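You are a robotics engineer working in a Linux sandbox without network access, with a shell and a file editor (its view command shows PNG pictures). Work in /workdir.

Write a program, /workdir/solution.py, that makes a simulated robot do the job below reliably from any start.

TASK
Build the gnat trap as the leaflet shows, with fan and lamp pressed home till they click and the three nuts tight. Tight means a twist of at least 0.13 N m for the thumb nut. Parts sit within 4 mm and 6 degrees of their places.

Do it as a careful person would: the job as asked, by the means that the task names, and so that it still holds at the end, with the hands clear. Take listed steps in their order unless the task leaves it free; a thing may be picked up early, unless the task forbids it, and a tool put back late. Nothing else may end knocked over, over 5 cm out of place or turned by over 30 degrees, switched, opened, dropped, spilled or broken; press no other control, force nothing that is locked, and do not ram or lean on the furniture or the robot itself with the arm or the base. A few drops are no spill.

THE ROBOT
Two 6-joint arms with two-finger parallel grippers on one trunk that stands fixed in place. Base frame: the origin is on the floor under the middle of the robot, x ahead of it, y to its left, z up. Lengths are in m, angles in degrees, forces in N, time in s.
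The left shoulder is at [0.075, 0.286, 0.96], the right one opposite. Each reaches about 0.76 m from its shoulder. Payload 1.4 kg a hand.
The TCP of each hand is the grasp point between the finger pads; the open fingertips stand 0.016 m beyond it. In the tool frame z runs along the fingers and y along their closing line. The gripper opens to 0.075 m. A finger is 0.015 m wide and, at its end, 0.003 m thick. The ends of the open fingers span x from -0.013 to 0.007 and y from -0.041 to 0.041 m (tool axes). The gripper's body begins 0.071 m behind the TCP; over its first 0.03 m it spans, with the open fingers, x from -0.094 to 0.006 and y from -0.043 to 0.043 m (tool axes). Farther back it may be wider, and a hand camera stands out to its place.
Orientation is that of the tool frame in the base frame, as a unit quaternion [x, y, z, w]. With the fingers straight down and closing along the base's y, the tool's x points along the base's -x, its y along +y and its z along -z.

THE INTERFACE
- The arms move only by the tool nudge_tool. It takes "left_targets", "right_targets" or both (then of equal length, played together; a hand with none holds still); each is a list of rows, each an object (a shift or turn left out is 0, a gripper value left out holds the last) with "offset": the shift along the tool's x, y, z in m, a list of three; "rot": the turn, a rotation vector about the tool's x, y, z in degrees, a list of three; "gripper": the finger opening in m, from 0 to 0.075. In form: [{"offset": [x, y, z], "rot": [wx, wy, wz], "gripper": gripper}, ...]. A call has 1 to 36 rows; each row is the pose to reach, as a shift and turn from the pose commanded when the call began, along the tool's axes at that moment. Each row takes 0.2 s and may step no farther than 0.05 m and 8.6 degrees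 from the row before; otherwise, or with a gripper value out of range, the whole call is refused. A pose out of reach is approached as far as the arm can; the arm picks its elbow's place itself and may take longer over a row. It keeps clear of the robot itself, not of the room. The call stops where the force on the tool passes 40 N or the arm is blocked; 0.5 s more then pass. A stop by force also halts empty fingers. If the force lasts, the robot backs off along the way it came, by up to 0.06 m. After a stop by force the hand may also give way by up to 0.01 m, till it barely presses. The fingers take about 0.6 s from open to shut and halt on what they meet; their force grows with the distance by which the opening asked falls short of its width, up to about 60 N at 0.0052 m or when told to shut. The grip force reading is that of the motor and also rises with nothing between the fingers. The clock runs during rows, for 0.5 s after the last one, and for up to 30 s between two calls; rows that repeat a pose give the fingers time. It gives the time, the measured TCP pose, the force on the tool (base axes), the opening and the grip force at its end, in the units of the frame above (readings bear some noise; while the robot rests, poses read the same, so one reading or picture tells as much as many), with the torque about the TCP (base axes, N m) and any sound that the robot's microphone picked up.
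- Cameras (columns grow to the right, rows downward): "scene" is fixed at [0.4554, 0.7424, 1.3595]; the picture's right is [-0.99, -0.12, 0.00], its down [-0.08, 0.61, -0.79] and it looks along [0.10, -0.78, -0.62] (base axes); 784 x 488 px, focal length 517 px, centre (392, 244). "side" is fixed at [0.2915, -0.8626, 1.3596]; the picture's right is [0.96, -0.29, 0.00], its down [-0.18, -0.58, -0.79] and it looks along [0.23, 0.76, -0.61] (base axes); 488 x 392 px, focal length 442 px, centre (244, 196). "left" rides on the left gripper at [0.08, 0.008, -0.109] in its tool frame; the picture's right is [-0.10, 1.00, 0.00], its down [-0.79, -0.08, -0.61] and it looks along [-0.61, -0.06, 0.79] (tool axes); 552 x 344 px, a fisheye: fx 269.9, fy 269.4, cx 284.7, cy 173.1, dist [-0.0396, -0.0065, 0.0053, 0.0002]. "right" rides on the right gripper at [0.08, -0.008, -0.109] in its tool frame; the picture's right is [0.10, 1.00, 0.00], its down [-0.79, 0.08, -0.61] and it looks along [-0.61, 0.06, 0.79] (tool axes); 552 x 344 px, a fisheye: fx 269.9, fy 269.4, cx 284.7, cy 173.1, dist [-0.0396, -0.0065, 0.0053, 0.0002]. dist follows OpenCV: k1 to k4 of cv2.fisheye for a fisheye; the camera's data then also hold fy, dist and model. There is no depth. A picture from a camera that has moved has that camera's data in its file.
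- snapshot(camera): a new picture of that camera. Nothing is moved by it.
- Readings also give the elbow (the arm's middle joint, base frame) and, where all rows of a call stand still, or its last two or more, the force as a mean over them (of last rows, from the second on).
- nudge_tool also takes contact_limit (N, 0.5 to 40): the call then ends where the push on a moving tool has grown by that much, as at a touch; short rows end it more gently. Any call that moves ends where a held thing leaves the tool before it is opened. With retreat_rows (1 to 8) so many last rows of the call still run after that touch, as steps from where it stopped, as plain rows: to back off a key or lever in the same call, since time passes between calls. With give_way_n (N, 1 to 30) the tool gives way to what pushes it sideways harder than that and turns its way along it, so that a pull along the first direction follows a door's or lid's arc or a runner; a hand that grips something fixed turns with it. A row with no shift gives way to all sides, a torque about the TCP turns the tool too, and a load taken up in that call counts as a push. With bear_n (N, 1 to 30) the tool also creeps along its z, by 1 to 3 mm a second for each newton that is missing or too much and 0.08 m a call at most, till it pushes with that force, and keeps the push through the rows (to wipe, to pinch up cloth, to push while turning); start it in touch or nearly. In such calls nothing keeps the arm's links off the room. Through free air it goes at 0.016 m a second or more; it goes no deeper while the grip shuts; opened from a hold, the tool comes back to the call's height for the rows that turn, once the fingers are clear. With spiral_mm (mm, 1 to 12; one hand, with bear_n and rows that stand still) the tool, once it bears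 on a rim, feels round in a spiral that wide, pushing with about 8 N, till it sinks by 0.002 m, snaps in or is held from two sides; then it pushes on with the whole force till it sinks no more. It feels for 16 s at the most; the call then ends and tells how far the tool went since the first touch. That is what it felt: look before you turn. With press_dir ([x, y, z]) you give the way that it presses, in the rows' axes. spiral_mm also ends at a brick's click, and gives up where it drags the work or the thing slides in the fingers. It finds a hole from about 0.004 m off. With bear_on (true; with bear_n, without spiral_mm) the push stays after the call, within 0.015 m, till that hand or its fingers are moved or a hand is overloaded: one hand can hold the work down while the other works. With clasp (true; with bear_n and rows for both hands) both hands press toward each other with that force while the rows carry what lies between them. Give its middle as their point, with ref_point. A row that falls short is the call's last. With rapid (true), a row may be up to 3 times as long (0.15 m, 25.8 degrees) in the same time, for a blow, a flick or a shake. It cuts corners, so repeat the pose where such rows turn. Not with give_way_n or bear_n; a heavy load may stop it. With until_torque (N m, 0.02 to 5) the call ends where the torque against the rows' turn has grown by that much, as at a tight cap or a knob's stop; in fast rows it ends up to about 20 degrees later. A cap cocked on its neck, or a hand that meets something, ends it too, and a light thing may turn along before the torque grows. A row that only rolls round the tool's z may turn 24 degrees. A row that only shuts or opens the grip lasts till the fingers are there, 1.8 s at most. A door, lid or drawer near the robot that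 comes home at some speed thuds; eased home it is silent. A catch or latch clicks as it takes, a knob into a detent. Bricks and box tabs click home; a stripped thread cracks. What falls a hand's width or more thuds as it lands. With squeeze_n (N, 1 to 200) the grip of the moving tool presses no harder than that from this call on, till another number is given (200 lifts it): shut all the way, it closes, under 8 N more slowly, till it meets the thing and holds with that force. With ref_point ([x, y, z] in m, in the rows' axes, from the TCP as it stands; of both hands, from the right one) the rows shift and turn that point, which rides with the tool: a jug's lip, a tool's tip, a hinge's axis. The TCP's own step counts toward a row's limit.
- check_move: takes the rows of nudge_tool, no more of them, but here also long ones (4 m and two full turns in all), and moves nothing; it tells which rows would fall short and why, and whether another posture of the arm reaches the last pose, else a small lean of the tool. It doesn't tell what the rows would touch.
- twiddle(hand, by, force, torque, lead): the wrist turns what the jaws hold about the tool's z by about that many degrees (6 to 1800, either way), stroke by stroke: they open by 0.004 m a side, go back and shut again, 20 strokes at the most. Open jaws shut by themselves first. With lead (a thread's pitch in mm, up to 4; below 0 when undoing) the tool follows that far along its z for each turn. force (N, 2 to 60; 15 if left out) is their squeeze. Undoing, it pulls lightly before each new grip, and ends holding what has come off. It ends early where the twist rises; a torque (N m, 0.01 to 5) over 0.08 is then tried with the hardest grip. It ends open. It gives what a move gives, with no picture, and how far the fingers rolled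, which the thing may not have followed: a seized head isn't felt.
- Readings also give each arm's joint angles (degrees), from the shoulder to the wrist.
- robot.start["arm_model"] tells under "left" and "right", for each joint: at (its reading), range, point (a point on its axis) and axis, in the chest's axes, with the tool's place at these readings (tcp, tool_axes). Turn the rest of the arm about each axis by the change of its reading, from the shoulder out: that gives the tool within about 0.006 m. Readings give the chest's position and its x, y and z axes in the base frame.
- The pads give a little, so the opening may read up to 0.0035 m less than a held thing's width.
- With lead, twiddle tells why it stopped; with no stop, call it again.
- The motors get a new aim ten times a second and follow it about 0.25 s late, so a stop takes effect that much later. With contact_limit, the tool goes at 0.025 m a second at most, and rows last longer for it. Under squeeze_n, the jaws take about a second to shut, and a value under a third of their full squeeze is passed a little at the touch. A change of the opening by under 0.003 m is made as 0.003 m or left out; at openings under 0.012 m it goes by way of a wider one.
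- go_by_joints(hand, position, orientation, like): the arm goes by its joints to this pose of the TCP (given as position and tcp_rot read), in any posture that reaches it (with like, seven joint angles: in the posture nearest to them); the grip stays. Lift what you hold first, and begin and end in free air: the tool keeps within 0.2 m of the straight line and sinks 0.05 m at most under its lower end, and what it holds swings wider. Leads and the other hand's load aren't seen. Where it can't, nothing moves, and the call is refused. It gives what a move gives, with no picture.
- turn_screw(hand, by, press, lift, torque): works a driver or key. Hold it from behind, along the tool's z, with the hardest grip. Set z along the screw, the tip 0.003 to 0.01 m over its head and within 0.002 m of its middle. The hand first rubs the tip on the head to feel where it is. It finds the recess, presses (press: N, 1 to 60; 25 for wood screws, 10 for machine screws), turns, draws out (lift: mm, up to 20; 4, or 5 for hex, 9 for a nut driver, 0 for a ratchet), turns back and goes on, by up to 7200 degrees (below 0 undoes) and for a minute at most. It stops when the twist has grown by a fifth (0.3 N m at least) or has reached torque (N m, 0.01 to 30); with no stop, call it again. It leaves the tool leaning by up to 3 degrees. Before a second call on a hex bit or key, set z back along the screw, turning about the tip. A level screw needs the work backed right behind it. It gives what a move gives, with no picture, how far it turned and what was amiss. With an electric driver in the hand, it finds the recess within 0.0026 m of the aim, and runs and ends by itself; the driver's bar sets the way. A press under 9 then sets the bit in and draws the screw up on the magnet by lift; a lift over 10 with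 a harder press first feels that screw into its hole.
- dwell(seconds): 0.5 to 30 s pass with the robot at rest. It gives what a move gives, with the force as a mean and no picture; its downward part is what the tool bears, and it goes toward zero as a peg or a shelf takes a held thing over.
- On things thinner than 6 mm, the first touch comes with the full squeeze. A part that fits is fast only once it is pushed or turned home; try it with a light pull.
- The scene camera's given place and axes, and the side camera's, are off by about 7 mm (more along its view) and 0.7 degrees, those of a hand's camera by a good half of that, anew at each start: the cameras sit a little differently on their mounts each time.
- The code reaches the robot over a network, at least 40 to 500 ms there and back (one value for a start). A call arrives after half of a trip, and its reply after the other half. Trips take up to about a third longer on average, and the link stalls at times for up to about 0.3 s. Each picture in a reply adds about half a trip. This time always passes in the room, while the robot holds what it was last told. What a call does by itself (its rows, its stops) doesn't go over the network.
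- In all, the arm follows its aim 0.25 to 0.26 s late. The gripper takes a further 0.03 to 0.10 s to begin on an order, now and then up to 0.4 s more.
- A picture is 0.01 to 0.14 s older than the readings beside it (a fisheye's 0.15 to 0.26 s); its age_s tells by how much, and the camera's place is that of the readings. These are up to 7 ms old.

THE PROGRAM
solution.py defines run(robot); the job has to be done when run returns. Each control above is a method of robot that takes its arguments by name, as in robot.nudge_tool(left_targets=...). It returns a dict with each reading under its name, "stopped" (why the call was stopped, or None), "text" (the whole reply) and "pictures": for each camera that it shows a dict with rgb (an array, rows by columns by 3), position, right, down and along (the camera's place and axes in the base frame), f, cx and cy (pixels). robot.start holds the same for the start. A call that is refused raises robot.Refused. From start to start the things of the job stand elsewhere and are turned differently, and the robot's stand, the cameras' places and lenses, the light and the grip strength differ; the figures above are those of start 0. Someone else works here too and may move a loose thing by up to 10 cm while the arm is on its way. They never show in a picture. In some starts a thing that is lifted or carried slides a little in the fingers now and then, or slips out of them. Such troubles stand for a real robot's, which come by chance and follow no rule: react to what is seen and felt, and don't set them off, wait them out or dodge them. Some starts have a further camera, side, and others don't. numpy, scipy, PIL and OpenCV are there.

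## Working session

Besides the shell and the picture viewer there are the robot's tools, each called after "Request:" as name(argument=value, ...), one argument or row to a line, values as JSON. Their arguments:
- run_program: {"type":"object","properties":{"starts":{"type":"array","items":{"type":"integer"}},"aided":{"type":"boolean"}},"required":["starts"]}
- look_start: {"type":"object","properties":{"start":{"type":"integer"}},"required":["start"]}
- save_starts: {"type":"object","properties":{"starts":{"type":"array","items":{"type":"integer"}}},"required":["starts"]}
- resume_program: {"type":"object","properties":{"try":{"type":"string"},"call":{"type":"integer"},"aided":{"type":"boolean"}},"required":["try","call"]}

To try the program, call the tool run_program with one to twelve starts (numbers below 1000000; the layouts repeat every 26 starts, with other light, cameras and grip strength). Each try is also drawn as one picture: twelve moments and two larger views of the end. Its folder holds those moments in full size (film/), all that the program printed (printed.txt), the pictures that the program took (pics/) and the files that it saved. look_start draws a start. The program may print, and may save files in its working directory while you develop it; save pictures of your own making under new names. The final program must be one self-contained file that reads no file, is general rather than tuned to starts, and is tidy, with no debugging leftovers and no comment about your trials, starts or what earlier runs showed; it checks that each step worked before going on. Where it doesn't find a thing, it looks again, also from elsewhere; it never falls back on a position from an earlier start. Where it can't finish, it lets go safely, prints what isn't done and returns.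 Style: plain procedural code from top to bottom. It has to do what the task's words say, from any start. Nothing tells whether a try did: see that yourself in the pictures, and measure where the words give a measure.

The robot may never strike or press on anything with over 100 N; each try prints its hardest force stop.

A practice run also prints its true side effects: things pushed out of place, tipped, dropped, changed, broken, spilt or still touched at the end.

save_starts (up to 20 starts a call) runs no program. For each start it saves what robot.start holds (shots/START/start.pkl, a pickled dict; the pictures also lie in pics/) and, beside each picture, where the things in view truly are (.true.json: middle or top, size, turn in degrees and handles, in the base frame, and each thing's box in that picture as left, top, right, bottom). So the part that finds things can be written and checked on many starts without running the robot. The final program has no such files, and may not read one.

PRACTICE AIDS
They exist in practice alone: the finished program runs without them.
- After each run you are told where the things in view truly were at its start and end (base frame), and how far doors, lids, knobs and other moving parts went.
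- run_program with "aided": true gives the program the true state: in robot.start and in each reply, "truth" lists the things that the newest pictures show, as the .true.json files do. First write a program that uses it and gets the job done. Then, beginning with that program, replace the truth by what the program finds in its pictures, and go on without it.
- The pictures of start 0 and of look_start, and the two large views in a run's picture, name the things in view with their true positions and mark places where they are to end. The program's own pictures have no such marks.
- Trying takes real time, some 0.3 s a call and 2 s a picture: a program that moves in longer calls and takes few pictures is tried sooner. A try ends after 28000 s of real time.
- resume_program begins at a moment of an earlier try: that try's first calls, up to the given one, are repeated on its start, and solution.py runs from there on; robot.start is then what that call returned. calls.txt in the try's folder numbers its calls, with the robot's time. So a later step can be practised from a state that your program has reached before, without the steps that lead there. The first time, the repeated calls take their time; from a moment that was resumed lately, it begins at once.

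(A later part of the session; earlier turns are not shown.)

```bash
cd /workdir && cat src/d_see.py src/e_find.py src/f_know.py
```

```text
# ------------------------------------------------------------------------------- fitting shapes to pictures

RANDOM = np.random.default_rng(0)


def sample(image, pixels, method=cv2.INTER_LINEAR, outside=0):
    """The image's values at pixels of any array shape."""
    flat = pixels.reshape(-1, 2).astype(np.float32)
    padded = np.pad(flat, ((0, 1024 - len(flat) % 1024), (0, 0))).reshape(-1, 1024, 2)
    values = cv2.remap(image, padded, None, method, borderValue=outside)
    return values.reshape(-1, *image.shape[2:])[:len(flat)].reshape(pixels.shape[:-1] + image.shape[2:])


def prepare(view, margin):
    """Adds to a picture its colour gradients and the mask of what its own hand leaves free."""
    height, width = view['rgb'].shape[:2]
    ray = rays(view, np.dstack(np.meshgrid(np.arange(1, width, 3), np.arange(1, height, 3))))
    covered = hidden(view['own'], apply(view['pose'], ray.reshape(-1, 3) * 400), view['pose'][:3, 3], margin)
    free = ~covered.reshape(ray.shape[:2]) & (ray[..., Z] > 0.53)
    view['free'] = np.pad(free.repeat(3, 0).repeat(3, 1)[2:height - 2, 2:width - 2], 2).astype(np.uint8)
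    smooth = cv2.GaussianBlur(np.sqrt(view['rgb'] + np.float32(20)), (0, 0), 0.6)
    view['slopes'] = [cv2.Scharr(smooth, -1, dx, 1 - dx, scale=1 / 32) for dx in (1, 0)]


def contrast(view, pixels, normals):
    """How strongly the picture changes along the normals, and not across them."""
    gx, gy = [sample(slope, pixels, cv2.INTER_CUBIC) for slope in view['slopes']]
    nx, ny = normals[..., :1], normals[..., 1:]
    return norm(gx * nx + gy * ny, axis=-1) - 0.5 * norm(gy * nx - gx * ny, axis=-1)


def in_picture(view, points):
    seen = apply(inv(view['pose']), points)
    pixels = project(view, seen)
    return pixels, (sample(view['free'], pixels, cv2.INTER_NEAREST) > 0) & (seen[..., Z] > 0)


def visible_edges(view, solid, pose, others):
    """The solid's edge points that the view shows, as pixels with their normals, with how far
    they move for a small move of the solid, and how far for a swelling of it."""
    eye = view['pose'][:3, 3]
    points, tangents, outward = outline(solid, apply(inv(pose), eye))
    placed = apply(pose, points)
    shown = in_picture(view, placed)[1] & ~blocked(solid, points, apply(inv(pose), eye), -0.1)
    shown[shown] = ~hidden(others, placed[shown], eye, 0.8)
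    points, tangents, outward = points[shown], tangents[shown], outward[shown]
    to_camera = inv(view['pose']) @ pose
    pixels = project(view, apply(to_camera, points))
    rate = np.stack([project(view, apply(to_camera, points + step)) - pixels
                     for step in np.eye(3) * 0.01], -1) / 0.01
    normals = unit(np.einsum('nij,nj->ni', rate, tangents))[:, ::-1] * [-1, 1]
    motion = np.concatenate([rate, np.radians(np.cross(points[:, None], rate))], -1)
    swell = np.einsum('ni,nij,nj->n', normals, rate, outward) / norm(rate[:, 0], axis=1)
    return pixels, normals, motion, swell


def sharpness(solid, pose, views, others):
    """How well, from 0 to 1, the solid's edges fall on edges in the views."""
    found = [contrast(view, *visible_edges(view, solid, pose, others)[:2]) for view in views]
    return np.tanh(np.hstack([0, *found]).clip(0) / 0.35).mean()


def fit(solid, pose, spread, views, others):
    """Fits a solid to the edges in the views, given the covariance of its pose about its own axes.

    Gives the information matrix and vector of the measured move, the share of edge points that
    found an edge, and their number.
    """
    def edges(move):
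        return [(view, *visible_edges(view, solid, pose @ screw(move), others)) for view in views]

    move, seen = np.zeros(6), edges(np.zeros(6))
    count = sum(len(pixels) for _, pixels, *_ in seen)
    if count < 10:
        return np.zeros((6, 6)), move, 0, 0
    values, vectors = np.linalg.eigh(spread)
    root, best = vectors * np.sqrt(values.clip(0)), np.zeros(6)
    doubt = max(np.abs(motion @ root).max(initial=0) for *_, motion, _ in seen)
    for width in [width for width in (1.3, 0.5, 0.2) if width * doubt > 0.7]:
        trials = np.vstack([best, best + width * RANDOM.normal(size=(500, 6))])
        scores, every = [], slice(None, None, math.ceil(count / 130))
        for view, pixels, normals, motion, _ in seen:
            moved = pixels[every] + np.tensordot(trials @ root.T, motion[every], (1, 2))
            scores.append(np.tanh(contrast(view, moved, normals[every]).clip(0) / 0.35))
        best = trials[np.argmax(min(count, 60) * np.hstack(scores).mean(1) - 0.4 * (trials ** 2).sum(1))]
        move = root @ best
    offsets = np.arange(-2.5, 2.6, 0.25)
    for width in (1.5, 1, 0.7):
        rows, misses, strengths = [], [], []
        for view, pixels, normals, motion, swell in edges(move) if move.any() else seen:
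            profile = contrast(view, pixels[:, None] + offsets[:, None] * normals[:, None], normals[:, None])
            left, middle, right = profile[:, :-2], profile[:, 1:-1], profile[:, 2:]
            peaks = np.tanh(middle / 0.35) * ((middle > left) & (middle >= right) & (middle > 0.05))
            peak = np.arange(len(pixels)), (peaks / (1 + (offsets[1:-1] / width) ** 2)).argmax(1)
            vertex = (left - right) / np.minimum(left + right - 2 * middle, -1e-9) / 2
            misses.append(offsets[1:-1][peak[1]] + 0.25 * vertex[peak].clip(-1, 1))
            rows.append(np.c_[np.einsum('ni,nij->nj', normals, motion), swell])
            strengths.append(peaks[peak])
        rows, misses, strengths = np.vstack(rows), np.hstack(misses), np.hstack(strengths)
        left_over = misses
        for _ in range(3):
            weights = strengths / (1 + (left_over / width) ** 2) ** 2
            weighted = rows.T * weights / (0.45 ** 2 * max(1, weights.sum() / 25 / len(views)))
            matrix, vector = weighted @ rows, weighted @ (misses + rows[:, :6] @ move)
            swelling = matrix[6] / (matrix[6, 6] + 0.4 ** -2)
            matrix, vector = matrix - np.outer(swelling, matrix[6]), vector - swelling * vector[6]
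            better = spread @ np.linalg.solve(np.eye(6) + matrix[:6, :6] @ spread, vector[:6])
            swollen = (vector[6] - matrix[6, :6] @ better) * 0.4 ** 2
            left_over = misses - rows @ np.r_[better - move, swollen]
        move = better
    support = np.sum((strengths > 0.3) & (np.abs(left_over) < 0.9)) / max(1, len(misses))
    return matrix[:6, :6], vector[:6], support, len(misses)


# ------------------------------------------------------------------------------- finding things

# Each colour's tone beside that of the table: log red/green, log blue/yellow, log brightness.
TONES = np.array([(0, 0, -0.1), (-0.16, -0.12, -0.5), (-0.04, 0.1, 0.1), (-0.03, 0.08, -1.1),
                  (0.13, -0.75, 0), (0.2, -0.35, 0.1), (-0.4, 0.65, -0.1), (0.25, 0.6, 0),
                  (-0.08, -0.33, -0.3)])
LEVELS = np.array([1, 4, 8, 12, 16, 20, 24, 32, 40, 48, 64, 80, 96])
CELL = 3
RACK = (52, 75)
SIZES = [('trap', 'roof', 'duct', 'rack'), ('block', 'grid', 'cup', 'rotor'),
         ('lamp', 'lure', 'nut', 'long', 'short')]
KINDS = [kind for size in SIZES for kind in size] + ['nut', 'long', 'short'] * 2
SPACERS = ('short', 'long')


def tones(view):
    red, green, blue = np.log(cv2.GaussianBlur(view['rgb'] + np.float32(8), (0, 0), 1)).transpose(2, 0, 1)
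    return np.dstack([red - green, blue - (red + green) / 2, (red + green + blue) / 3])


def table_tone(views):
    found = []
    for view in views:
        pixels, shown = in_picture(view, lattice(steps(400, 700, 9), steps(-500, 500, 9), [0]))
        found.append(sample(tones(view), pixels[shown]))
    return np.median(np.vstack(found), 0)


def paint(view, table):
    """Names each pixel's colour, given the table's tone in this camera."""
    tone = tones(view) - table.astype(np.float32)
    wooden = (norm(tone[..., :2] * [2, 1], axis=2) < 0.03) & (view['free'] > 0)
    if wooden.sum() > 3000:
        tone[..., 2] -= np.median(tone[wooden, 2])
    unlike = [(((tone - colour) * np.float32([2, 1, 0.13])) ** 2).sum(2) for colour in TONES.astype(np.float32)]
    view['colours'] = np.argmin(unlike, 0).astype(np.uint8)


def colour_votes(views):
    """For each cell of the space over the table, the share of views that see each colour there."""
    votes = np.zeros((UNSEEN, len(LEVELS), *table_grid(CELL).shape[:2]), np.float32)
    for view in views:
        for level, height in enumerate(LEVELS):
            cells = table_grid(CELL, height)
            near = np.nonzero(norm(cells - view['pose'][:3, 3], axis=2) < 560)
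            pixels, shown = in_picture(view, cells[near])
            votes[(sample(view['colours'], pixels, cv2.INTER_NEAREST), level, *near)] += shown
    return votes / (votes.sum(0) + 0.2)


def lies(pose):
    return pose[Z, Z] < 0.5


def postures(kind):
    """The ways in which the kind may rest on the table, each as a list of turned poses."""
    solid = SHAPES[kind]
    ways = [[spin(Z, angle) for angle in range(0, solid['fold'] if kind in ('duct', 'rack', 'block') else 1, 12)]]
    if kind in ('lamp', 'short', 'long', 'lure'):
        radius, _, length = solid['skin'].max(0)
        ways.append([spin(Z, angle) @ shift(-length / 2, 0, radius) @ spin(Y, 90)
                     for angle in range(0, 360 if kind == 'lamp' else 180, 15)])
    return ways


def colour_matches(kind, poses, votes, taken):
    """Poses in the free cells where the kind's colours fill its shape and end there, best first."""
    solid = SHAPES[kind]
    skin, colours = [solid[key][solid['paint'] != UNSEEN] for key in ('skin', 'paint')]
    padded = np.pad(votes, ((0, 0), (0, 0), (40, 40), (40, 40)))

    def share(points, colours):
        probes = RANDOM.permutation(np.flatnonzero(points[:, Z] > 1))[:120]
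        levels = np.abs(points[probes, 2:] - LEVELS).argmin(1)
        return sum(padded[colour, level, i:, j:][:len(taken), :taken.shape[1]] for colour, level, (i, j)
                   in zip(colours[probes], levels, np.rint(points[probes, :2] / CELL + 40).astype(int))) / len(probes)

    def score(pose):
        points = apply(pose, skin)
        edges = ConvexHull(points[:, :2]).equations
        depth = points[:, :2] @ edges[:, :2].T + edges[:, 2]
        halo, rim = points + edges[depth.argmax(1)] * [9, 9, 0], depth.max(1) > -2
        return share(points, colours) - share(halo[rim], colours[rim])

    scores = np.array([score(pose) for pose in poses])
    best = np.where(taken, 0, scores.max(0))
    peaks = np.argwhere((best == cv2.dilate(best, np.ones((13, 13)))) & (best > 0.05))
    return sorted([(best[i, j], shift(table_grid(CELL)[i, j]) @ poses[scores[:, i, j].argmax()])
                   for i, j in peaks], key=lambda match: -match[0])


def resting_spread(pose, slide, turn, rock=1):
    """The covariance, about its own axes, of a thing that may have slid and turned on the table."""
    axes = np.kron(np.eye(2), pose[:3, :3])
    tilt = 0.05 if pose[Z, Z] > 0.9 else 1.5
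    return axes.T @ np.diag([slide, slide, rock * (0.2 + tilt / 2), rock * tilt, rock * tilt, turn]) ** 2 @ axes


def settle(kind, pose, views, others):
    """Brings a rough pose onto the edges in the views; also gives the share that found an edge."""
    solid = SHAPES[kind]
    views = sorted([view for view in views if in_picture(view, apply(pose, solid['skin'][::7]))[1].mean() > 0.3],
                   key=lambda view: norm((view['pose'] - pose)[:3, 3]))[:6]
    for slide in (8, 2, 1):
        if slide == 2 and kind in ('trap', 'roof', 'rotor'):
            pose = max((pose @ spin(Z, angle) for angle in np.arange(-0.5, 0.5, 0.025) * solid['fold']),
                       key=lambda turned: sharpness(solid, turned, views, others))
        spread = resting_spread(pose, slide, 1 + slide)
        matrix, vector, support, count = fit(solid, pose, spread, views, others)
        pose = pose @ screw(spread @ np.linalg.solve(np.eye(6) + matrix @ spread, vector))
    return pose, support * count / (count + 10)


def search(kinds, views, known, hints):
    """Finds things of these kinds beside the known ones, by their colours and at the hinted poses.
    Known things, hints and finds are each a kind with a pose."""
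    def wanted(kind):
        return [other for other, _ in found].count(kind) < kinds.count(kind)

    def take(kind, pose):
        apart = [norm(apply(place, SHAPES[other]['skin'].mean(0)) - apply(pose, SHAPES[kind]['skin'].mean(0)))
                 for other, place in found if other != 'rack']
        if wanted(kind) and min(apart, default=99) > (15 if kind in SIZES[-1] else 40):
            found.append((kind, pose))

    def off_rack(points):
        racks = [pose for kind, pose in found if kind == 'rack'] or [shift(0, 0, 0)]
        return (np.abs(apply(inv(racks[0]), points)[..., :2]) - RACK).max(-1)

    votes, cells, found = colour_votes(views), table_grid(CELL), []
    for size in SIZES:
        bodies, doubtful = [(SHAPES[kind], pose) for kind, pose in known + found], []
        taken = np.uint8(np.hypot(cells[..., X] - 60, np.abs(cells[..., Y]) - 300) > 770)
        for kind, pose in known + found:
            if kind != 'rack' and pose[Z, 3] < 20:
                corners = (apply(pose, SHAPES[kind]['skin']) - cells[0, 0])[:, 1::-1] / CELL
                cv2.fillConvexPoly(taken, cv2.convexHull(np.int32(np.rint(corners))), 1)
        if size is SIZES[-1]:
            # Against the orange rack, grey looks like wood.
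            votes[GREY] += votes[WOOD] * (off_rack(cells) < 0)
        for kind in filter(wanted, size):
            trials = [(0.45, pose) for other, pose in hints if other == kind]
            matches = [match for poses in postures(kind) for match in colour_matches(kind, poses, votes, taken)]
            for score, pose in sorted(matches, key=lambda match: -match[0])[:4 + 10 * kinds.count(kind)]:
                off = off_rack(pose[:3, 3])
                trials += [(score, pose)] * int(off > -9) + [(score, shift(0, 0, 10) @ pose)] * int(off < 9)
            for score, pose in trials:
                if wanted(kind):
                    pose, support = settle(kind, pose, views, bodies)
                    # The gaps between the planks look much like lying spacers.
                    score = support + score / 3 - 0.1 * (kind in SPACERS and lies(pose))
                    note('  find', kind, score, pose[:3, 3], pose[Z, Z]) if score > 0.55 else 0
                    if score > 0.85:
                        take(kind, pose)
                    elif score > 0.68:
                        doubtful.append((score, kind, pose))
        for _, kind, pose in sorted(doubtful, key=lambda find: -find[0]):
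            take(kind, pose)
    return found


def leaflet_pose(points):
    """The pose of the leaning board on which most features above the far table lie."""
    points = points[(np.abs(points - [850, 0, 170]) < [200, 650, 150]).all(1)]
    triples = RANDOM.choice(points, (500, 3))
    normals = unit(np.cross(triples[:, 1] - triples[:, 0], triples[:, 2] - triples[:, 0]))
    on = ((np.abs(np.einsum('tpi,ti->tp', points - triples[:, :1], normals)) < 3)
          & (np.abs(np.abs(normals[:, 2:]) - 0.5) < 0.2))
    best = on.sum(1).argmax()
    back = normals[best] * np.sign(normals[best, X])
    pose = spin(Z, bearing(back)) @ spin(Y, -math.degrees(math.asin(back[Z])))
    low, high = np.percentile(apply(inv(pose), points[on[best]]), (1, 99), axis=0)
    pose = pose @ shift((low + high) / 2)
    return pose @ shift(0, 0, -pose[Z, 3] / pose[Z, Z])
# ------------------------------------------------------------------------------- what is known

# A Kalman filter holds both arms' errors and each thing's pose. A thing is 'on' the table
# (None), a hand or the base, and its pose counts from there.
ARM = {'left': slice(0, ERRORS), 'right': slice(ERRORS, 2 * ERRORS)}
BELIEF = {'errors': np.zeros(2 * ERRORS), 'spread': np.diag(np.tile(ERROR_SPREAD, 2) ** 2)}
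THINGS, JOINTS, NOW = {}, {}, {}
SEATED = np.diag([0.8, 0.8, 0.5, 0.4, 0.4, 0.5]) ** 2
PADS = shift(0, 0, 10)
BACKLASH = np.array([0.08, 0, 0, 0, 0.04, 0])


def adjoint(pose):
    """Turns a small move about the pose's own axes into the same move about the world's."""
    matrix = np.kron(np.eye(2), pose[:3, :3])
    matrix[:3, 3:] = np.radians(np.cross(pose[:3, 3], pose[:3, :3].T).T)
    return matrix


def place_of(name):
    if name is None:
        return np.eye(4)
    if name in SIDE:
        return true_hand(name, JOINTS[name], BELIEF['errors'][ARM[name]])
    return place_of(THINGS[name]['on']) @ THINGS[name]['pose']


def solid_of(name):
    return SHAPES[THINGS[name]['kind']]


def family(name):
    """A thing and all that is mounted on it."""
    return [name] + [part for other, thing in THINGS.items() if thing['on'] == name for part in family(other)]


def whole(name):
    """The solid of a thing's family."""
    tubes = []
    for part in family(name):
        pose = inv(place_of(name)) @ place_of(part)
        tubes += [(*apply(pose, [x, y, 0])[:2], inner, outer, bottom + pose[Z, 3], top + pose[Z, 3], *rest)
                  for x, y, inner, outer, bottom, top, *rest in solid_of(part)['tubes']]
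    return dict(solid_of(name), tubes=np.reshape(tubes, (-1, 8)))


def gap_of(hand):
    return NOW[hand + '_finger_gap'] * 1000


def drift(name, place=true_hand):
    """How a hand or thing moves in the world for a unit of each unknown of the filter."""
    rows = np.zeros((6, len(BELIEF['spread'])))
    if name in SIDE:
        rows[:, ARM[name]] = sensitivity(place, name, JOINTS[name], BELIEF['errors'][ARM[name]])
    elif name is not None:
        rows[:, THINGS[name]['slot']] = adjoint(place_of(name))
        rows += drift(THINGS[name]['on'])
    return rows


def note_joints(hand, q):
    """Takes a new reading of the joints; the farther they have moved, the less is known of their play."""
    q = np.clip(JOINTS[hand], q - BACKLASH, q + BACKLASH)
    slots = np.arange(2 * ERRORS)[ARM[hand]][PLAY]
    kept = math.exp(-(np.abs(q - JOINTS[hand]).max() + 0.2) / 12)
    BELIEF['errors'][slots] *= kept
    BELIEF['spread'][slots] *= kept
    BELIEF['spread'][:, slots] *= kept
    BELIEF['spread'][slots, slots] += (1 - kept ** 2) * ERROR_SPREAD[PLAY] ** 2
    JOINTS[hand] = q


def put(name, pose, on, spread):
    """Forgets where a thing was, and takes it to be at this pose on its support."""
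    if name not in THINGS:
        size = len(BELIEF['spread'])
        THINGS[name] = {'kind': name.split()[0], 'slot': slice(size, size + 6)}
        BELIEF['spread'] = np.pad(BELIEF['spread'], (0, 6))
    slot = THINGS[name]['slot']
    THINGS[name].update(pose=pose, on=on)
    BELIEF['spread'][slot] = BELIEF['spread'][:, slot] = 0
    BELIEF['spread'][slot, slot] = spread


def looseness(name, slide, turn):
    """The covariance of a thing's having slid and turned by about so much on the table or between the pads."""
    if THINGS[name]['on'] is None:
        return resting_spread(THINGS[name]['pose'], slide, turn, 0)
    root = adjoint(inv(THINGS[name]['pose']) @ PADS) * [slide, slide / 4, slide, turn / 4, turn, turn / 4]
    return root @ root.T


def loosen(name, slide, turn):
    slot = THINGS[name]['slot']
    BELIEF['spread'][slot, slot] += looseness(name, slide, turn)


def correct(rows, matrix, vector):
    """Takes in a measurement of what the rows give, as an information matrix and vector."""
    spread = BELIEF['spread']
    gain = spread @ rows.T @ inv(np.eye(len(rows)) + matrix @ rows @ spread @ rows.T)
    step = gain @ vector
    spread -= gain @ matrix @ rows @ spread
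    spread[:] = (spread + spread.T) / 2
    BELIEF['errors'] += step[:2 * ERRORS]
    for thing in THINGS.values():
        thing['pose'] = thing['pose'] @ screw(step[thing['slot']])


def in_front(view, name):
    """Places a view's camera as it is now known; gives the bodies that may hide a thing from it."""
    hand = view['hand']
    view['pose'] = true_camera(hand, JOINTS[hand], BELIEF['errors'][ARM[hand]])
    away = {other: norm((place_of(other) - view['pose'])[:3, 3]) for other in THINGS}
    others = [other for other in THINGS.keys() - family(name) if away[other] < away[name] + 200]
    return ([(solid_of(other), place_of(other)) for other in others]
            + hand_bodies(place_of(OTHER[hand]), gap_of(OTHER[hand])))


def measure(view, name):
    """Corrects the filter by a thing's edges in a view.

    Gives True or False for whether it is where it was thought to be, None if the view cannot tell.
    """
    pose, solid, others = place_of(name), whole(name), in_front(view, name)
    rows = inv(adjoint(pose)) @ (drift(name) - drift(view['hand'], true_camera))
    rows[5] *= solid['fold'] > 0
    spread = rows @ BELIEF['spread'] @ rows.T
    matrix, vector, support, count = fit(solid, pose, spread, [view], others)
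    if count < 14:
        return None
    if support < 0.5 and THINGS[name]['on'] is None:
        wider = fit(solid, pose, spread + looseness(name, 6, 7), [view], others)
        if wider[2] > max(0.55, support + 0.2) and wider[3] > count / 2:
            loosen(name, 6, 7)
            matrix, vector, support, count = wider
    if support > 0.45:
        correct(rows, matrix, vector)
    return None if 0.3 < support <= 0.45 else bool(support > 0.45)


def measure_held(views, name):
    """Measures a held thing. It may have slid in the fingers, so the best of several turns is kept."""
    def recall(state):
        for table, saved in zip((BELIEF, THINGS), copy.deepcopy(state)):
            table.update(saved)

    before, outcomes = copy.deepcopy((BELIEF, THINGS)), []
    for slid, angle in [(False, 0)] + [(True, angle) for angle in (0, -4, 4, -8, 8, -8, 8, -12, 12, -18, 18, -25, 25)]:
        recall(before)
        THINGS[name]['pose'] = PADS @ spin(Y, angle) @ inv(PADS) @ THINGS[name]['pose']
        loosen(name, *(3, 3) if slid else (0.4, 0.5))
        for view in sorted(views, key=lambda view: view['hand'] != THINGS[name]['on']):
            measure(view, name)
        scores = [sharpness(solid_of(name), place_of(name), [view], in_front(view, name)) for view in views]
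        moved = norm(unscrew(inv(PADS) @ THINGS[name]['pose'] @ inv(before[1][name]['pose']) @ PADS))
        outcomes.append((np.mean(scores) - 0.02 * slid - 0.003 * moved, copy.deepcopy((BELIEF, THINGS))))
        outcomes[-1] += (slid, angle, scores)  # dev
    recall(max(outcomes, key=lambda outcome: outcome[0])[1])
    held_note(views, name, before, outcomes)  # dev
```

```bash
cd /workdir && cat src/g_plan.py src/h_move.py src/i_hold.py
```

```text
# ------------------------------------------------------------------------------- finding ways

ARM_RADIUS = 40
# Balls (x, y, z, radius) that cover the front of the plate on which the arms stand.
PLATE = np.insert(lattice((55, 95, 135), steps(-405, 405, 27), (70, 128)), 3, 34, axis=1)


def joints_to(hand, pose):
    """The joint readings that bring the hand truly to the pose; they may lie past the limits."""
    errors = BELIEF['errors'][ARM[hand]]
    aim = joints_for(hand, pose)
    q = aim - errors[OFFSET]
    for _ in range(3):
        if slack(q) > -6:
            q = q + aim - joints_for(hand, true_hand(hand, q, errors))
    return q


def arm_balls(hand, q):
    """Centres of balls that cover the upper arm, and of those that cover the forearm and the wrist."""
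    _, elbow, fore, wrist, _ = chain(hand, q)
    return (apply(elbow, [(0, 0, -35 * i) for i in range(10)]),
            np.vstack([apply(fore, [(-35 * i, 0, 0) for i in range(8)]),
                       apply(wrist, [(0, 0, 37), (0, 0, 0), (30, 0, 0), (55, 0, 0)])]))


def load_of(hand):
    return [(solid_of(name), thing['pose']) for name, thing in THINGS.items() if thing['on'] == hand]


def skin_of(solid, pose):
    return np.insert(apply(pose, solid['skin']), 3, 0, axis=1)


def arm_cloud(hand, pose):
    bodies = hand_bodies(pose, gap_of(hand)) + [(solid, pose @ held) for solid, held in load_of(hand)]
    corners = np.vstack([apply(place, solid['corners'][::1 + len(solid['corners']) // 100]) for solid, place in bodies])
    balls = np.vstack(arm_balls(hand, joints_for(hand, pose)))
    return np.vstack([np.insert(balls, 3, ARM_RADIUS + 10, axis=1), np.insert(corners, 3, 15, axis=1)])


def obstacles(without=()):
    """Balls that cover the plate and the things which no hand holds."""
    return np.vstack([PLATE] + [skin_of(solid_of(name), place_of(name)) for name, thing in THINGS.items()
                                if thing['on'] not in SIDE and name not in without])


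def room(hand, pose, gap, cloud, load=()):
    """The least distance of the arm and its load from the table, the obstacles and the end of
    its reach, up to 30."""
    q = joints_for(hand, pose)
    least = 30 if slack(q) > 12 else min(30, 6 * slack(joints_to(hand, pose)) - 4)
    if least < -9:
        return least
    upper, balls = arm_balls(hand, q)
    near = np.vstack([cloud[cdist([apply(pose, [-10, 0, -60])], cloud[:, :3])[0] < 220],
                      np.insert(upper, 3, ARM_RADIUS + 5, axis=1)])
    for solid, place in hand_bodies(pose, gap) + [(solid, pose @ held) for solid, held in load]:
        low, high = solid['bounds']
        local = apply(inv(place), near[:, :3])
        around = np.maximum(low - local, local - high).T.max(0) < least + near[:, 3]
        least = min(least, apply(place, solid['corners'])[:, Z].min())
        if around.any():
            least = min(least, (distance(solid, local[around]) - near[around, 3]).min())
    tall = cloud[cloud[:, Z] + cloud[:, 3] > balls[:, Z].min() - ARM_RADIUS - least]
    return (cdist(balls, tall[:, :3]) - tall[:, 3] - ARM_RADIUS).min(initial=least)


def way_out(hand, pose, gap, cloud, load=()):
    """Poses that lead in straight lines from a pose among things into open space, or None."""
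    start = room(hand, pose, gap, cloud, load)
    if start > 20:
        return [pose]
    ahead = spin(Z, bearing(pose[:3, Z] - pose[:3, X]))
    for need, lift, turn, rise in itertools.product((8, 4, 1), (0, 15), (0, 25, -25, 60, -60), (90, 60, 35, 12)):
        if rise == 90 and (lift or turn):
            continue
        corner = shift(0, 0, lift) @ pose
        direction = (ahead @ spin(Z, turn) @ spin(Y, rise))[:3, X] * -1
        for place in between(pose, corner, 8)[:lift] + between(corner, shift(direction * 260) @ corner, 8):
            free = room(hand, place, gap, cloud, load)
            if free < min(need, start - 0.5):
                break
            if free > 20:
                return [pose, corner, place] if lift and place[Z, 3] > corner[Z, 3] else [pose, place]
    return None


def route(hand, start, goal, gap, cloud, load=()):
    """Joint angles that lead through open space from one pose to another, or None."""
    def clear(a, b):
        shares = RANDOM.permutation(steps(0, 1, 2 / (np.abs(b - a).max() + 0.1)))
        return all(room(hand, chain(hand, a + share * (b - a))[-1], gap, cloud, load) > least for share in shares)

    def raised(pose, scale):
        inward = unit((SHOULDER[hand] - pose[:3, 3]) * [1, 1, 0])
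        return shift(scale * (RANDOM.random() * UP + RANDOM.random() * inward + RANDOM.normal(0, 0.15, 3))) @ pose

    least = min(13, room(hand, start, gap, cloud, load) - 1)
    for scale in [0] + list(np.linspace(60, 400, 150)):
        vias = [raised(pose, scale) for pose in (start, goal) if scale and RANDOM.random() < 0.8]
        stops = [joints_for(hand, pose) for pose in [start, *vias, goal]]
        if all(slack(joints_to(hand, pose)) > 3 for pose in vias) and all(map(clear, stops, stops[1:])):
            return [joints_to(hand, pose) for pose in [*vias, goal]]
    return None


def viewpoint(hand, target, gap, cloud, across=None):
    """A free pose from which the hand's camera sees the target point: steeply from above, or at
    right angles to a direction. None if there is none."""
    others = [(solid_of(name), place_of(name)) for name in THINGS if THINGS[name]['on'] not in SIDE
              and distance(solid_of(name), apply(inv(place_of(name)), target[None]))[0] > 12]
    choices = []
    for heading, pitch, away in itertools.product(range(-120, 121, 15), range(-15, 50, 15), (200, 250, 310, 380)):
        axes = pointing(heading, pitch)
        sight = (axes @ CAMERA[hand])[:3, :3] @ unit(np.array([0, -0.22, 1]))
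        eye = target - away * sight
        cost = away / 100 + (pitch / 30 if across is None else 4 * abs(sight @ across) - pitch / 60)
        pose = shift(eye - apply(axes, CAMERA[hand][:3, 3])) @ axes
        q = joints_for(hand, pose)
        if slack(q) > 6 and pose[Z, 3] > 110:
            choices.append((cost + (abs(q[4] - 90) + abs(q[5])) / 300, eye, pose))
    for _, eye, pose in sorted(choices, key=lambda choice: choice[0]):
        if room(hand, pose, gap, cloud) > 25 and not hidden(others, target[None], eye, 6)[0]:
            return pose
    return None
# ------------------------------------------------------------------------------- moving and looking

AIM, ROBOT, CLICKS, GROUND = {}, {}, [], []
STIFFNESS = np.array([300, 350, 250, 13, 13, 13])  # of the joints, in N m per radian
PARKED = {hand: shift(240, 450 * side, 280) @ pointing(30 * side, 0) for hand, side in SIDE.items()}


def need(condition, trouble):
    """Gives the condition back, or breaks off the step if it is None or False."""
    if condition is None or condition is False or condition is np.False_:
        raise RuntimeError(trouble)
    return condition


def reading(hand):
    pose = shift(np.multiply(NOW[hand + '_position'], 1000) - [0, 0, TABLE])
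    pose[:3, :3] = Rotation.from_quat(NOW[hand + '_tcp_rot']).as_matrix()
    return pose


def play(hand, script, touch=False, **options):
    """Commands a script of poses, one in 0.2 s, and finger openings. Gives whether all was played.

    AIM is where the hand comes to rest under its last command; unless the hand may touch
    something, it is corrected by the reading.
    """
    scale, course = 3 if options.get('rapid') else 1, [(AIM[hand], {})]
    for item in script:
        if np.ndim(item):
            course += [(pose, {}) for pose in between(course[-1][0], item, 48 * scale, 8.4 * scale)]
        else:
            course.append((course[-1][0], {'gripper': min(item, 75) / 1000}))
    for first in range(1, len(course), 36):
        part = course[first:first + 36]
        moves = [unscrew(inv(AIM[hand]) @ pose) for pose, _ in part]
        rows = [dict(grip, offset=(move[:3] / 1000).tolist(), rot=move[3:].tolist())
                for move, (_, grip) in zip(moves, part)]
        reply = ROBOT['robot'].nudge_tool(**{hand + '_targets': rows}, **options)
        NOW.update(reply)
        CLICKS.extend(re.findall('heard:.*(snap|click)', reply['text']))
        note_joints(hand, joints_for(hand, reading(hand)))
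        lag = unscrew(inv(part[-1][0]) @ reading(hand)) * (not touch)
        if reply['stopped'] or norm(lag) > 20:
            AIM[hand] = reading(hand)
            need('left the tool' not in str(reply['stopped']), 'a part slipped out of the fingers')
            return False
        AIM[hand] = part[-1][0] @ screw(lag if norm(lag) > 5 else 0.25 * lag)
        note('lag', lag) if norm(lag) > 4 else 0
    return True


def eased(hand, stops, speed=40):
    """Poses for a smooth move through joint angles that comes to rest at each of them."""
    poses = []
    for a, b in zip(stops, stops[1:]):
        for count in itertools.count(1):
            part = [chain(hand, a + (b - a) * share)[-1] for share in smooth_shares(count)]
            moves = np.array([unscrew(inv(p) @ q) for p, q in zip(part, part[1:])])
            if max(norm(moves[:, :3], axis=1).max() / speed, norm(moves[:, 3:], axis=1).max() / 8) < 1:
                break
        poses += part[1:] + part[-1:]
    return poses


def smooth_shares(count):
    return (1 - np.cos(np.linspace(0, math.pi, count + 1))) / 2


def command(hand, pose, force=0):
    """The pose to command so that the hand truly comes to this one and pushes down with the force."""
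    q = joints_to(hand, pose)
    q = q + np.clip(2 * (q - JOINTS[hand]), -BACKLASH, BACKLASH)
    q = q.clip(LOWEST + 0.5, HIGHEST - 0.5)
    if force:
        rise = np.array([(chain(hand, q + step)[-1] - chain(hand, q)[-1])[Z, 3] for step in np.eye(6) / 100])
        q = q - np.degrees(force * np.degrees(rise / 10) / STIFFNESS)
    return chain(hand, q.clip(LOWEST + 0.5, HIGHEST - 0.5))[-1]


def slide(hand, *poses, step=8, touch=False):
    """Moves in straight lines through true poses."""
    way = []
    for a, b in zip((place_of(hand), *poses), poses):
        way += between(a, b, step, step / 3) + [b]
    need(play(hand, [command(hand, pose) for pose in way], touch) or touch, 'the hand met something')


def fingers(hand, gap, **options):
    play(hand, [gap, AIM[hand]], touch=True, **options)


def all_around(hand, *poses):
    """Obstacles for a hand: the things, and the other arm where it is and at these poses."""
    other = OTHER[hand]
    return np.vstack([obstacles()] + [arm_cloud(other, pose) for pose in (place_of(other), *poses)])


def back_out(hand):
    """Takes the hand and its load out from among the things; straight up if no way is clear."""
    start = place_of(hand)
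    way = (way_out(hand, start, gap_of(hand), all_around(hand), load_of(hand))
           or [start, shift(0, 0, max(10, 230 - start[Z, 3])) @ start])
    if way[1:]:
        slide(hand, *way[1:], step=10)


def travel(hand, goal):
    """Takes the hand and its load to a true pose, keeping clear of everything."""
    if norm(unscrew(inv(place_of(hand)) @ goal)) < 8:
        return slide(hand, goal)
    around = gap_of(hand), all_around(hand), load_of(hand)
    into = need(way_out(hand, goal, *around), 'no way in for the hand')[::-1]
    back_out(hand)
    stops = need(route(hand, place_of(hand), into[0], *around), 'no free way for the hand')
    need(play(hand, eased(hand, [joints_for(hand, AIM[hand])] + stops, 30 if load_of(hand) else 40)),
         'the hand met something on its way')
    if into[1:]:
        slide(hand, *into[1:], step=10)


def park(*hands):
    for hand in hands:
        if norm(unscrew(inv(place_of(hand)) @ PARKED[hand])) > 60:
            travel(hand, PARKED[hand])


def picture(hand, margin=2):
    errors = BELIEF['errors'][ARM[hand]]
    view = dict(ROBOT['robot'].snapshot(camera=hand)['pictures'][hand], hand=hand, q=JOINTS[hand],
                pose=true_camera(hand, JOINTS[hand], errors),
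                own=hand_bodies(place_of(hand), gap_of(hand))[:3])
    prepare(view, margin)
    return view


def look(eyes, *names):
    """Measures things in new pictures from these hands. Gives for each that is not held whether
    it showed where it was thought to be, or None if the pictures cannot tell."""
    views, shown = [picture(eye) for eye in eyes], {}
    for name in dict.fromkeys(names):
        if THINGS[name]['on'] in SIDE:
            measure_held(views, name)
        else:
            verdicts = {measure(view, name) for view in views} - {None}
            shown[name] = max(verdicts, default=None)
    return shown


# Poses of the left hand for a look over the table: x, y, z, heading, pitch and roll.
SURVEY = [(330, 460, 240, 10, 10, 0), (420, 500, 240, -40, 10, 0), (530, 420, 240, 20, 25, 0),
          (560, 220, 240, -25, 30, 0), (450, 250, 240, 45, 10, 0), (450, 90, 250, -10, 20, -20),
          (330, 80, 240, -60, -5, 0), (260, 170, 300, -10, 15, 20), (300, 300, 260, -50, 0, 0)]


def survey_views():
    """Pictures of the table from both hands; from other poses each time."""
    def go(hand, pose):
        poses = eased(hand, [joints_for(hand, AIM[hand]), joints_for(hand, pose)])
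        need(play(hand, [75] + poses + poses[-1:]), 'the hand met something above the table')

    views = []
    for hand in SIDE:
        go(hand, PARKED[hand])
    for hand, side in SIDE.items():
        for stop in SURVEY:
            change = RANDOM.uniform([-25, -30, 0, -12, 0, -5], [0, 30, 20, 12, 6, 5]) * bool(THINGS)
            x, y, z, heading, pitch, roll = stop + change
            go(hand, shift(x, y * side, z) @ pointing(heading * side, pitch, roll * side))
            views.append(picture(hand, 7))
        go(hand, PARKED[hand])
    return views


def survey(*hints):
    """Looks over the table, learns the arms' errors and finds all things that are not yet mounted."""
    mounted = [thing for thing in THINGS.values() if thing['on'] not in (None, *SIDE)]
    hints += tuple((thing['kind'].replace('base', 'trap'), thing['pose'])
                   for thing in THINGS.values() if thing['on'] is None)
    SHAPES['trap'] = whole('base') if THINGS else SHAPES['base']
    views = survey_views()
    errors, spread, points = calibrate(views)
    for hand in SIDE:
        own = [view for view in views if view['hand'] == hand]
        table = table_tone(own)
        for view in own:
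            tool = view['pose'] @ inv(CAMERA[hand] @ screw(errors[ARM[hand]][MOUNT]))
            view['own'] = hand_bodies(tool, 75)[:3]
            prepare(view, 2)
            paint(view, table)
    kinds = list((Counter(KINDS) - Counter(thing['kind'] for thing in mounted)).elements())
    found = [('leaflet', leaflet_pose(points))]
    found += [(kind.replace('trap', 'base'), pose) for kind, pose in search(kinds, views, found, hints)]
    base = need(dict(found).get('base'), 'the base is not in sight')
    # The first rod stays the first; to begin with, it is the farthest one.
    ahead = place_of('base')[:3, X] if THINGS else base[:3, 3]
    base[:] = max((base @ spin(Z, angle) for angle in (0, 120, 240)), key=lambda pose: pose[:3, X] @ ahead)
    BELIEF.update(errors=errors, spread=spread)
    THINGS.clear()
    for kind, pose, on in [(*find, None) for find in found] + [(t['kind'], t['pose'], t['on']) for t in mounted]:
        put(f'{kind} {len(THINGS)}' if KINDS.count(kind) > 1 else kind, pose, on,
            SEATED if on else resting_spread(pose, 1, 1))
    GROUND.extend(pose[:2, 3] for _, pose in found[1:])
    note('survey missing', list((Counter(kinds) - Counter(kind.replace('base','trap') for kind, _ in found)).elements()))
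# ------------------------------------------------------------------------------- choosing grips

# For each kind: the width to grip, the height of the grip, and its depth beyond the TCP.
GRIPS = {'cup': (3, 32, 9), 'duct': (3, 26, 9), 'lure': (25, 17, 10), 'rotor': (16, 17, 11),
         'grid': (26, 18.5, 10), 'lamp': (20, 33, 10), 'short': (16, 34, 6), 'long': (16, 62, 4),
         'roof': (24, 28, 4), 'nut': (22, 8.5, 11)}


def grips(kind, lying):
    """Tool poses in the thing's frame, each with a cost for its awkwardness, cheapest first."""
    _, height, depth = GRIPS[kind]
    pitches = [*range(-15, 50, 3 if kind == 'cup' else 5), *range(50, 72, 2)]
    found = []
    for pitch in [*range(40, 141, 10), *range(-120, -39, 10)] if lying else pitches:
        for heading in np.arange(0, 120, 7.5) if kind in ('duct', 'roof') else [0]:
            for side in (-39.5, 39.5) if kind in ('cup', 'duct') else [0]:
                ahead = 0.27 * pitch - 7 if side else 0
                found.append((abs(abs(pitch) - 25) / 60, spin(Z, heading) @ shift(ahead, side, height)
                              @ pointing(0, pitch) @ shift(-1, 0, -depth)))
    return sorted(found, key=lambda grip: grip[0])


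def gaps(kind):
    """The openings for taking, holding and letting go."""
    width = GRIPS[kind][0]
    return width + 14, width, max(13, width + 5)


def turned(kind, pose):
    """The poses that look the same as this one."""
    ends = [pose]
    if kind in SPACERS and lies(pose):
        ends.append(pose @ shift(0, 0, SHAPES[kind]['bounds'][1][Z]) @ spin(Y, 180))
    step = {'duct': 120, 'roof': 120, 'cup': 3}.get(kind, 7.5)
    return [end @ spin(Z, angle) for end in ends for angle in np.arange(0, 360, step)]


def cheapest(hand, kind, pose, grip, judge):
    """The three best turns of a pose for a grip, as (cost, pose, what the judge found)."""
    options, best = [], []
    for option in turned(kind, pose):
        tool = option @ grip
        if abs(tool[Z, Y]) < 0.3:
            q = joints_for(hand, tool) - BELIEF['errors'][ARM[hand]][OFFSET]
            strain = (abs(q[4] - 90) + abs(q[5])) / 200 + max(0, 8 - slack(q)) / 8 + 5 * abs(tool[Z, Y])
            options += [(strain, option)] * int(slack(q) > -4)
    for strain, option in sorted(options, key=lambda option: option[0]):
        if best and strain > best[0][0]:
            break
        cost, finding = judge(option @ grip)
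        if cost < math.inf:
            best = sorted(best + [(strain + cost, option, finding)], key=lambda option: option[0])
    return best[:3]


def tightness(least):
    return 7 / (min(least, 8) + 2) - 0.7


def pick_options(hand, kind, pose, grip, cloud):
    def judge(tool):
        least = room(hand, tool, gaps(kind)[0], cloud)
        return tightness(least) if least > 0.8 else math.inf, None

    cloud = np.vstack([cloud, skin_of(SHAPES[kind], pose)])
    return cheapest(hand, kind, pose, grip, judge)


def seat_options(hand, kind, target, grip, cloud, margin=0.8):
    """Turns of a target (pose, height to start from, greatest fall), each with its best fall."""
    pose, entry, greatest = target

    def judge(tool):
        best, least = (math.inf, None), 30
        spare = slack(joints_to(hand, shift(0, 0, entry + 4) @ tool))
        if spare < 2 + margin:
            return best
        for height in sorted({*steps(0, entry + 4, 12), *steps(0, greatest, 4)}, reverse=True):
            least = min(least, *[room(hand, shift(0, 0, height) @ tool, gap, cloud) for gap in gaps(kind)[1:]])
            if least < margin:
                break
            if height <= greatest:
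                best = min(best, (tightness(least) + 2.5 * height / max(1, greatest), height))
        return best[0] + max(0, 8 - spare) / 8, best[1]

    return cheapest(hand, kind, pose, grip, judge)


def lift_off(kind):
    """How far a thing is first lifted straight up; the long spacers stand on pegs."""
    return shift(0, 0, 25 if kind == 'long' else 6)


def can_pick(hand, kind, pose, grip, cloud):
    solid = SHAPES[kind]
    return (way_out(hand, pose @ grip, gaps(kind)[0], np.vstack([cloud, skin_of(solid, pose)]))
            and way_out(hand, lift_off(kind) @ pose @ grip, gaps(kind)[1], cloud, [(solid, inv(grip))]))


def can_seat(hand, kind, pose, entry, fall, grip, cloud):
    solid = SHAPES[kind]
    return (way_out(hand, shift(0, 0, entry + 4) @ pose @ grip, gaps(kind)[1], cloud, [(solid, inv(grip))])
            and way_out(hand, shift(0, 0, fall) @ pose @ grip, gaps(kind)[2], cloud))


def plan(kind, pose, target, cloud):
    """The cost, hand, turned pose and grip that best bring a thing to a target, or None."""
    choices = []
    for awkward, grip in grips(kind, lies(pose)):
        if len(choices) > 5 and awkward + 0.3 > min(choice[0] for choice in choices):
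            break
        for hand in SIDE:
            picks = pick_options(hand, kind, pose, grip, cloud)
            seats = picks and seat_options(hand, kind, target, grip, cloud)
            choices += [(awkward + a + b, hand, start, grip, end, fall)
                        for a, start, _ in picks for b, end, fall in seats]
    for cost, hand, start, grip, end, fall in sorted(choices, key=lambda choice: choice[0])[:25]:
        if can_pick(hand, kind, start, grip, cloud) and can_seat(hand, kind, end, target[1], fall, grip, cloud):
            return cost, hand, start, grip
    return None


def aim_for(hand, name, target):
    """The best turn of a target for the thing as it is held, and its fall; or None."""
    kind, grip, cloud = THINGS[name]['kind'], inv(THINGS[name]['pose']), obstacles()
    for _, end, fall in seat_options(hand, kind, target, grip, cloud, -1):
        if can_seat(hand, kind, end, target[1], fall, grip, cloud):
            return end, fall
    return None


def free_places(name, count, fall):
    """Targets for putting a thing down on the bare table, between the places where things stood."""
    kind, cloud = THINGS[name]['kind'], obstacles([name])
    ways, found = postures(kind), []
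    for _ in range(20 * count):
        spot = RANDOM.dirichlet([0.6] * 3) @ RANDOM.choice(GROUND, 3)
        pose = shift(spot, 0) @ spin(Z, RANDOM.uniform(0, 360)) @ ways[RANDOM.integers(len(ways))][0]
        steady = lies(pose) or kind not in ('lamp', 'long')
        footprint = apply(pose, SHAPES[kind]['corners'])[::3, :2]
        if steady and len(found) < count and cdist([*footprint, spot], cloud[:, :2]).min() > 20:
            found.append((pose, fall + 12, fall))
    return found


def swing_for(foot, cloud):
    """The hand, the grip and the first and last heading that turn a nut the farthest in one stroke."""
    swings = []
    for hand, pitch in itertools.product(SIDE, range(20, 56, 5)):
        grip, run = shift(0, 0, GRIPS['nut'][1]) @ pointing(0, pitch) @ shift(-1, 0, -GRIPS['nut'][2]), []
        for heading in range(-175, 180, 5):
            tool = foot @ spin(Z, heading) @ grip
            free = slack(joints_to(hand, tool)) > 3 and room(hand, tool, NUT_GAP, cloud) > 2
            run = run + [heading] if free else []
            if len(run) > 4:
                reach, mean = min(100, run[-1] - run[0]) / 2, np.mean(run)
                swings.append((min(len(run), 25) - abs(pitch - 35) / 15, hand, grip, mean + reach, mean - reach))
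    for _, hand, grip, first, last in sorted(swings, key=lambda swing: -swing[0]):
        if all(way_out(hand, foot @ spin(Z, heading) @ grip, NUT_GAP, cloud) for heading in (first, last)):
            return hand, grip, first, last
    return None
```

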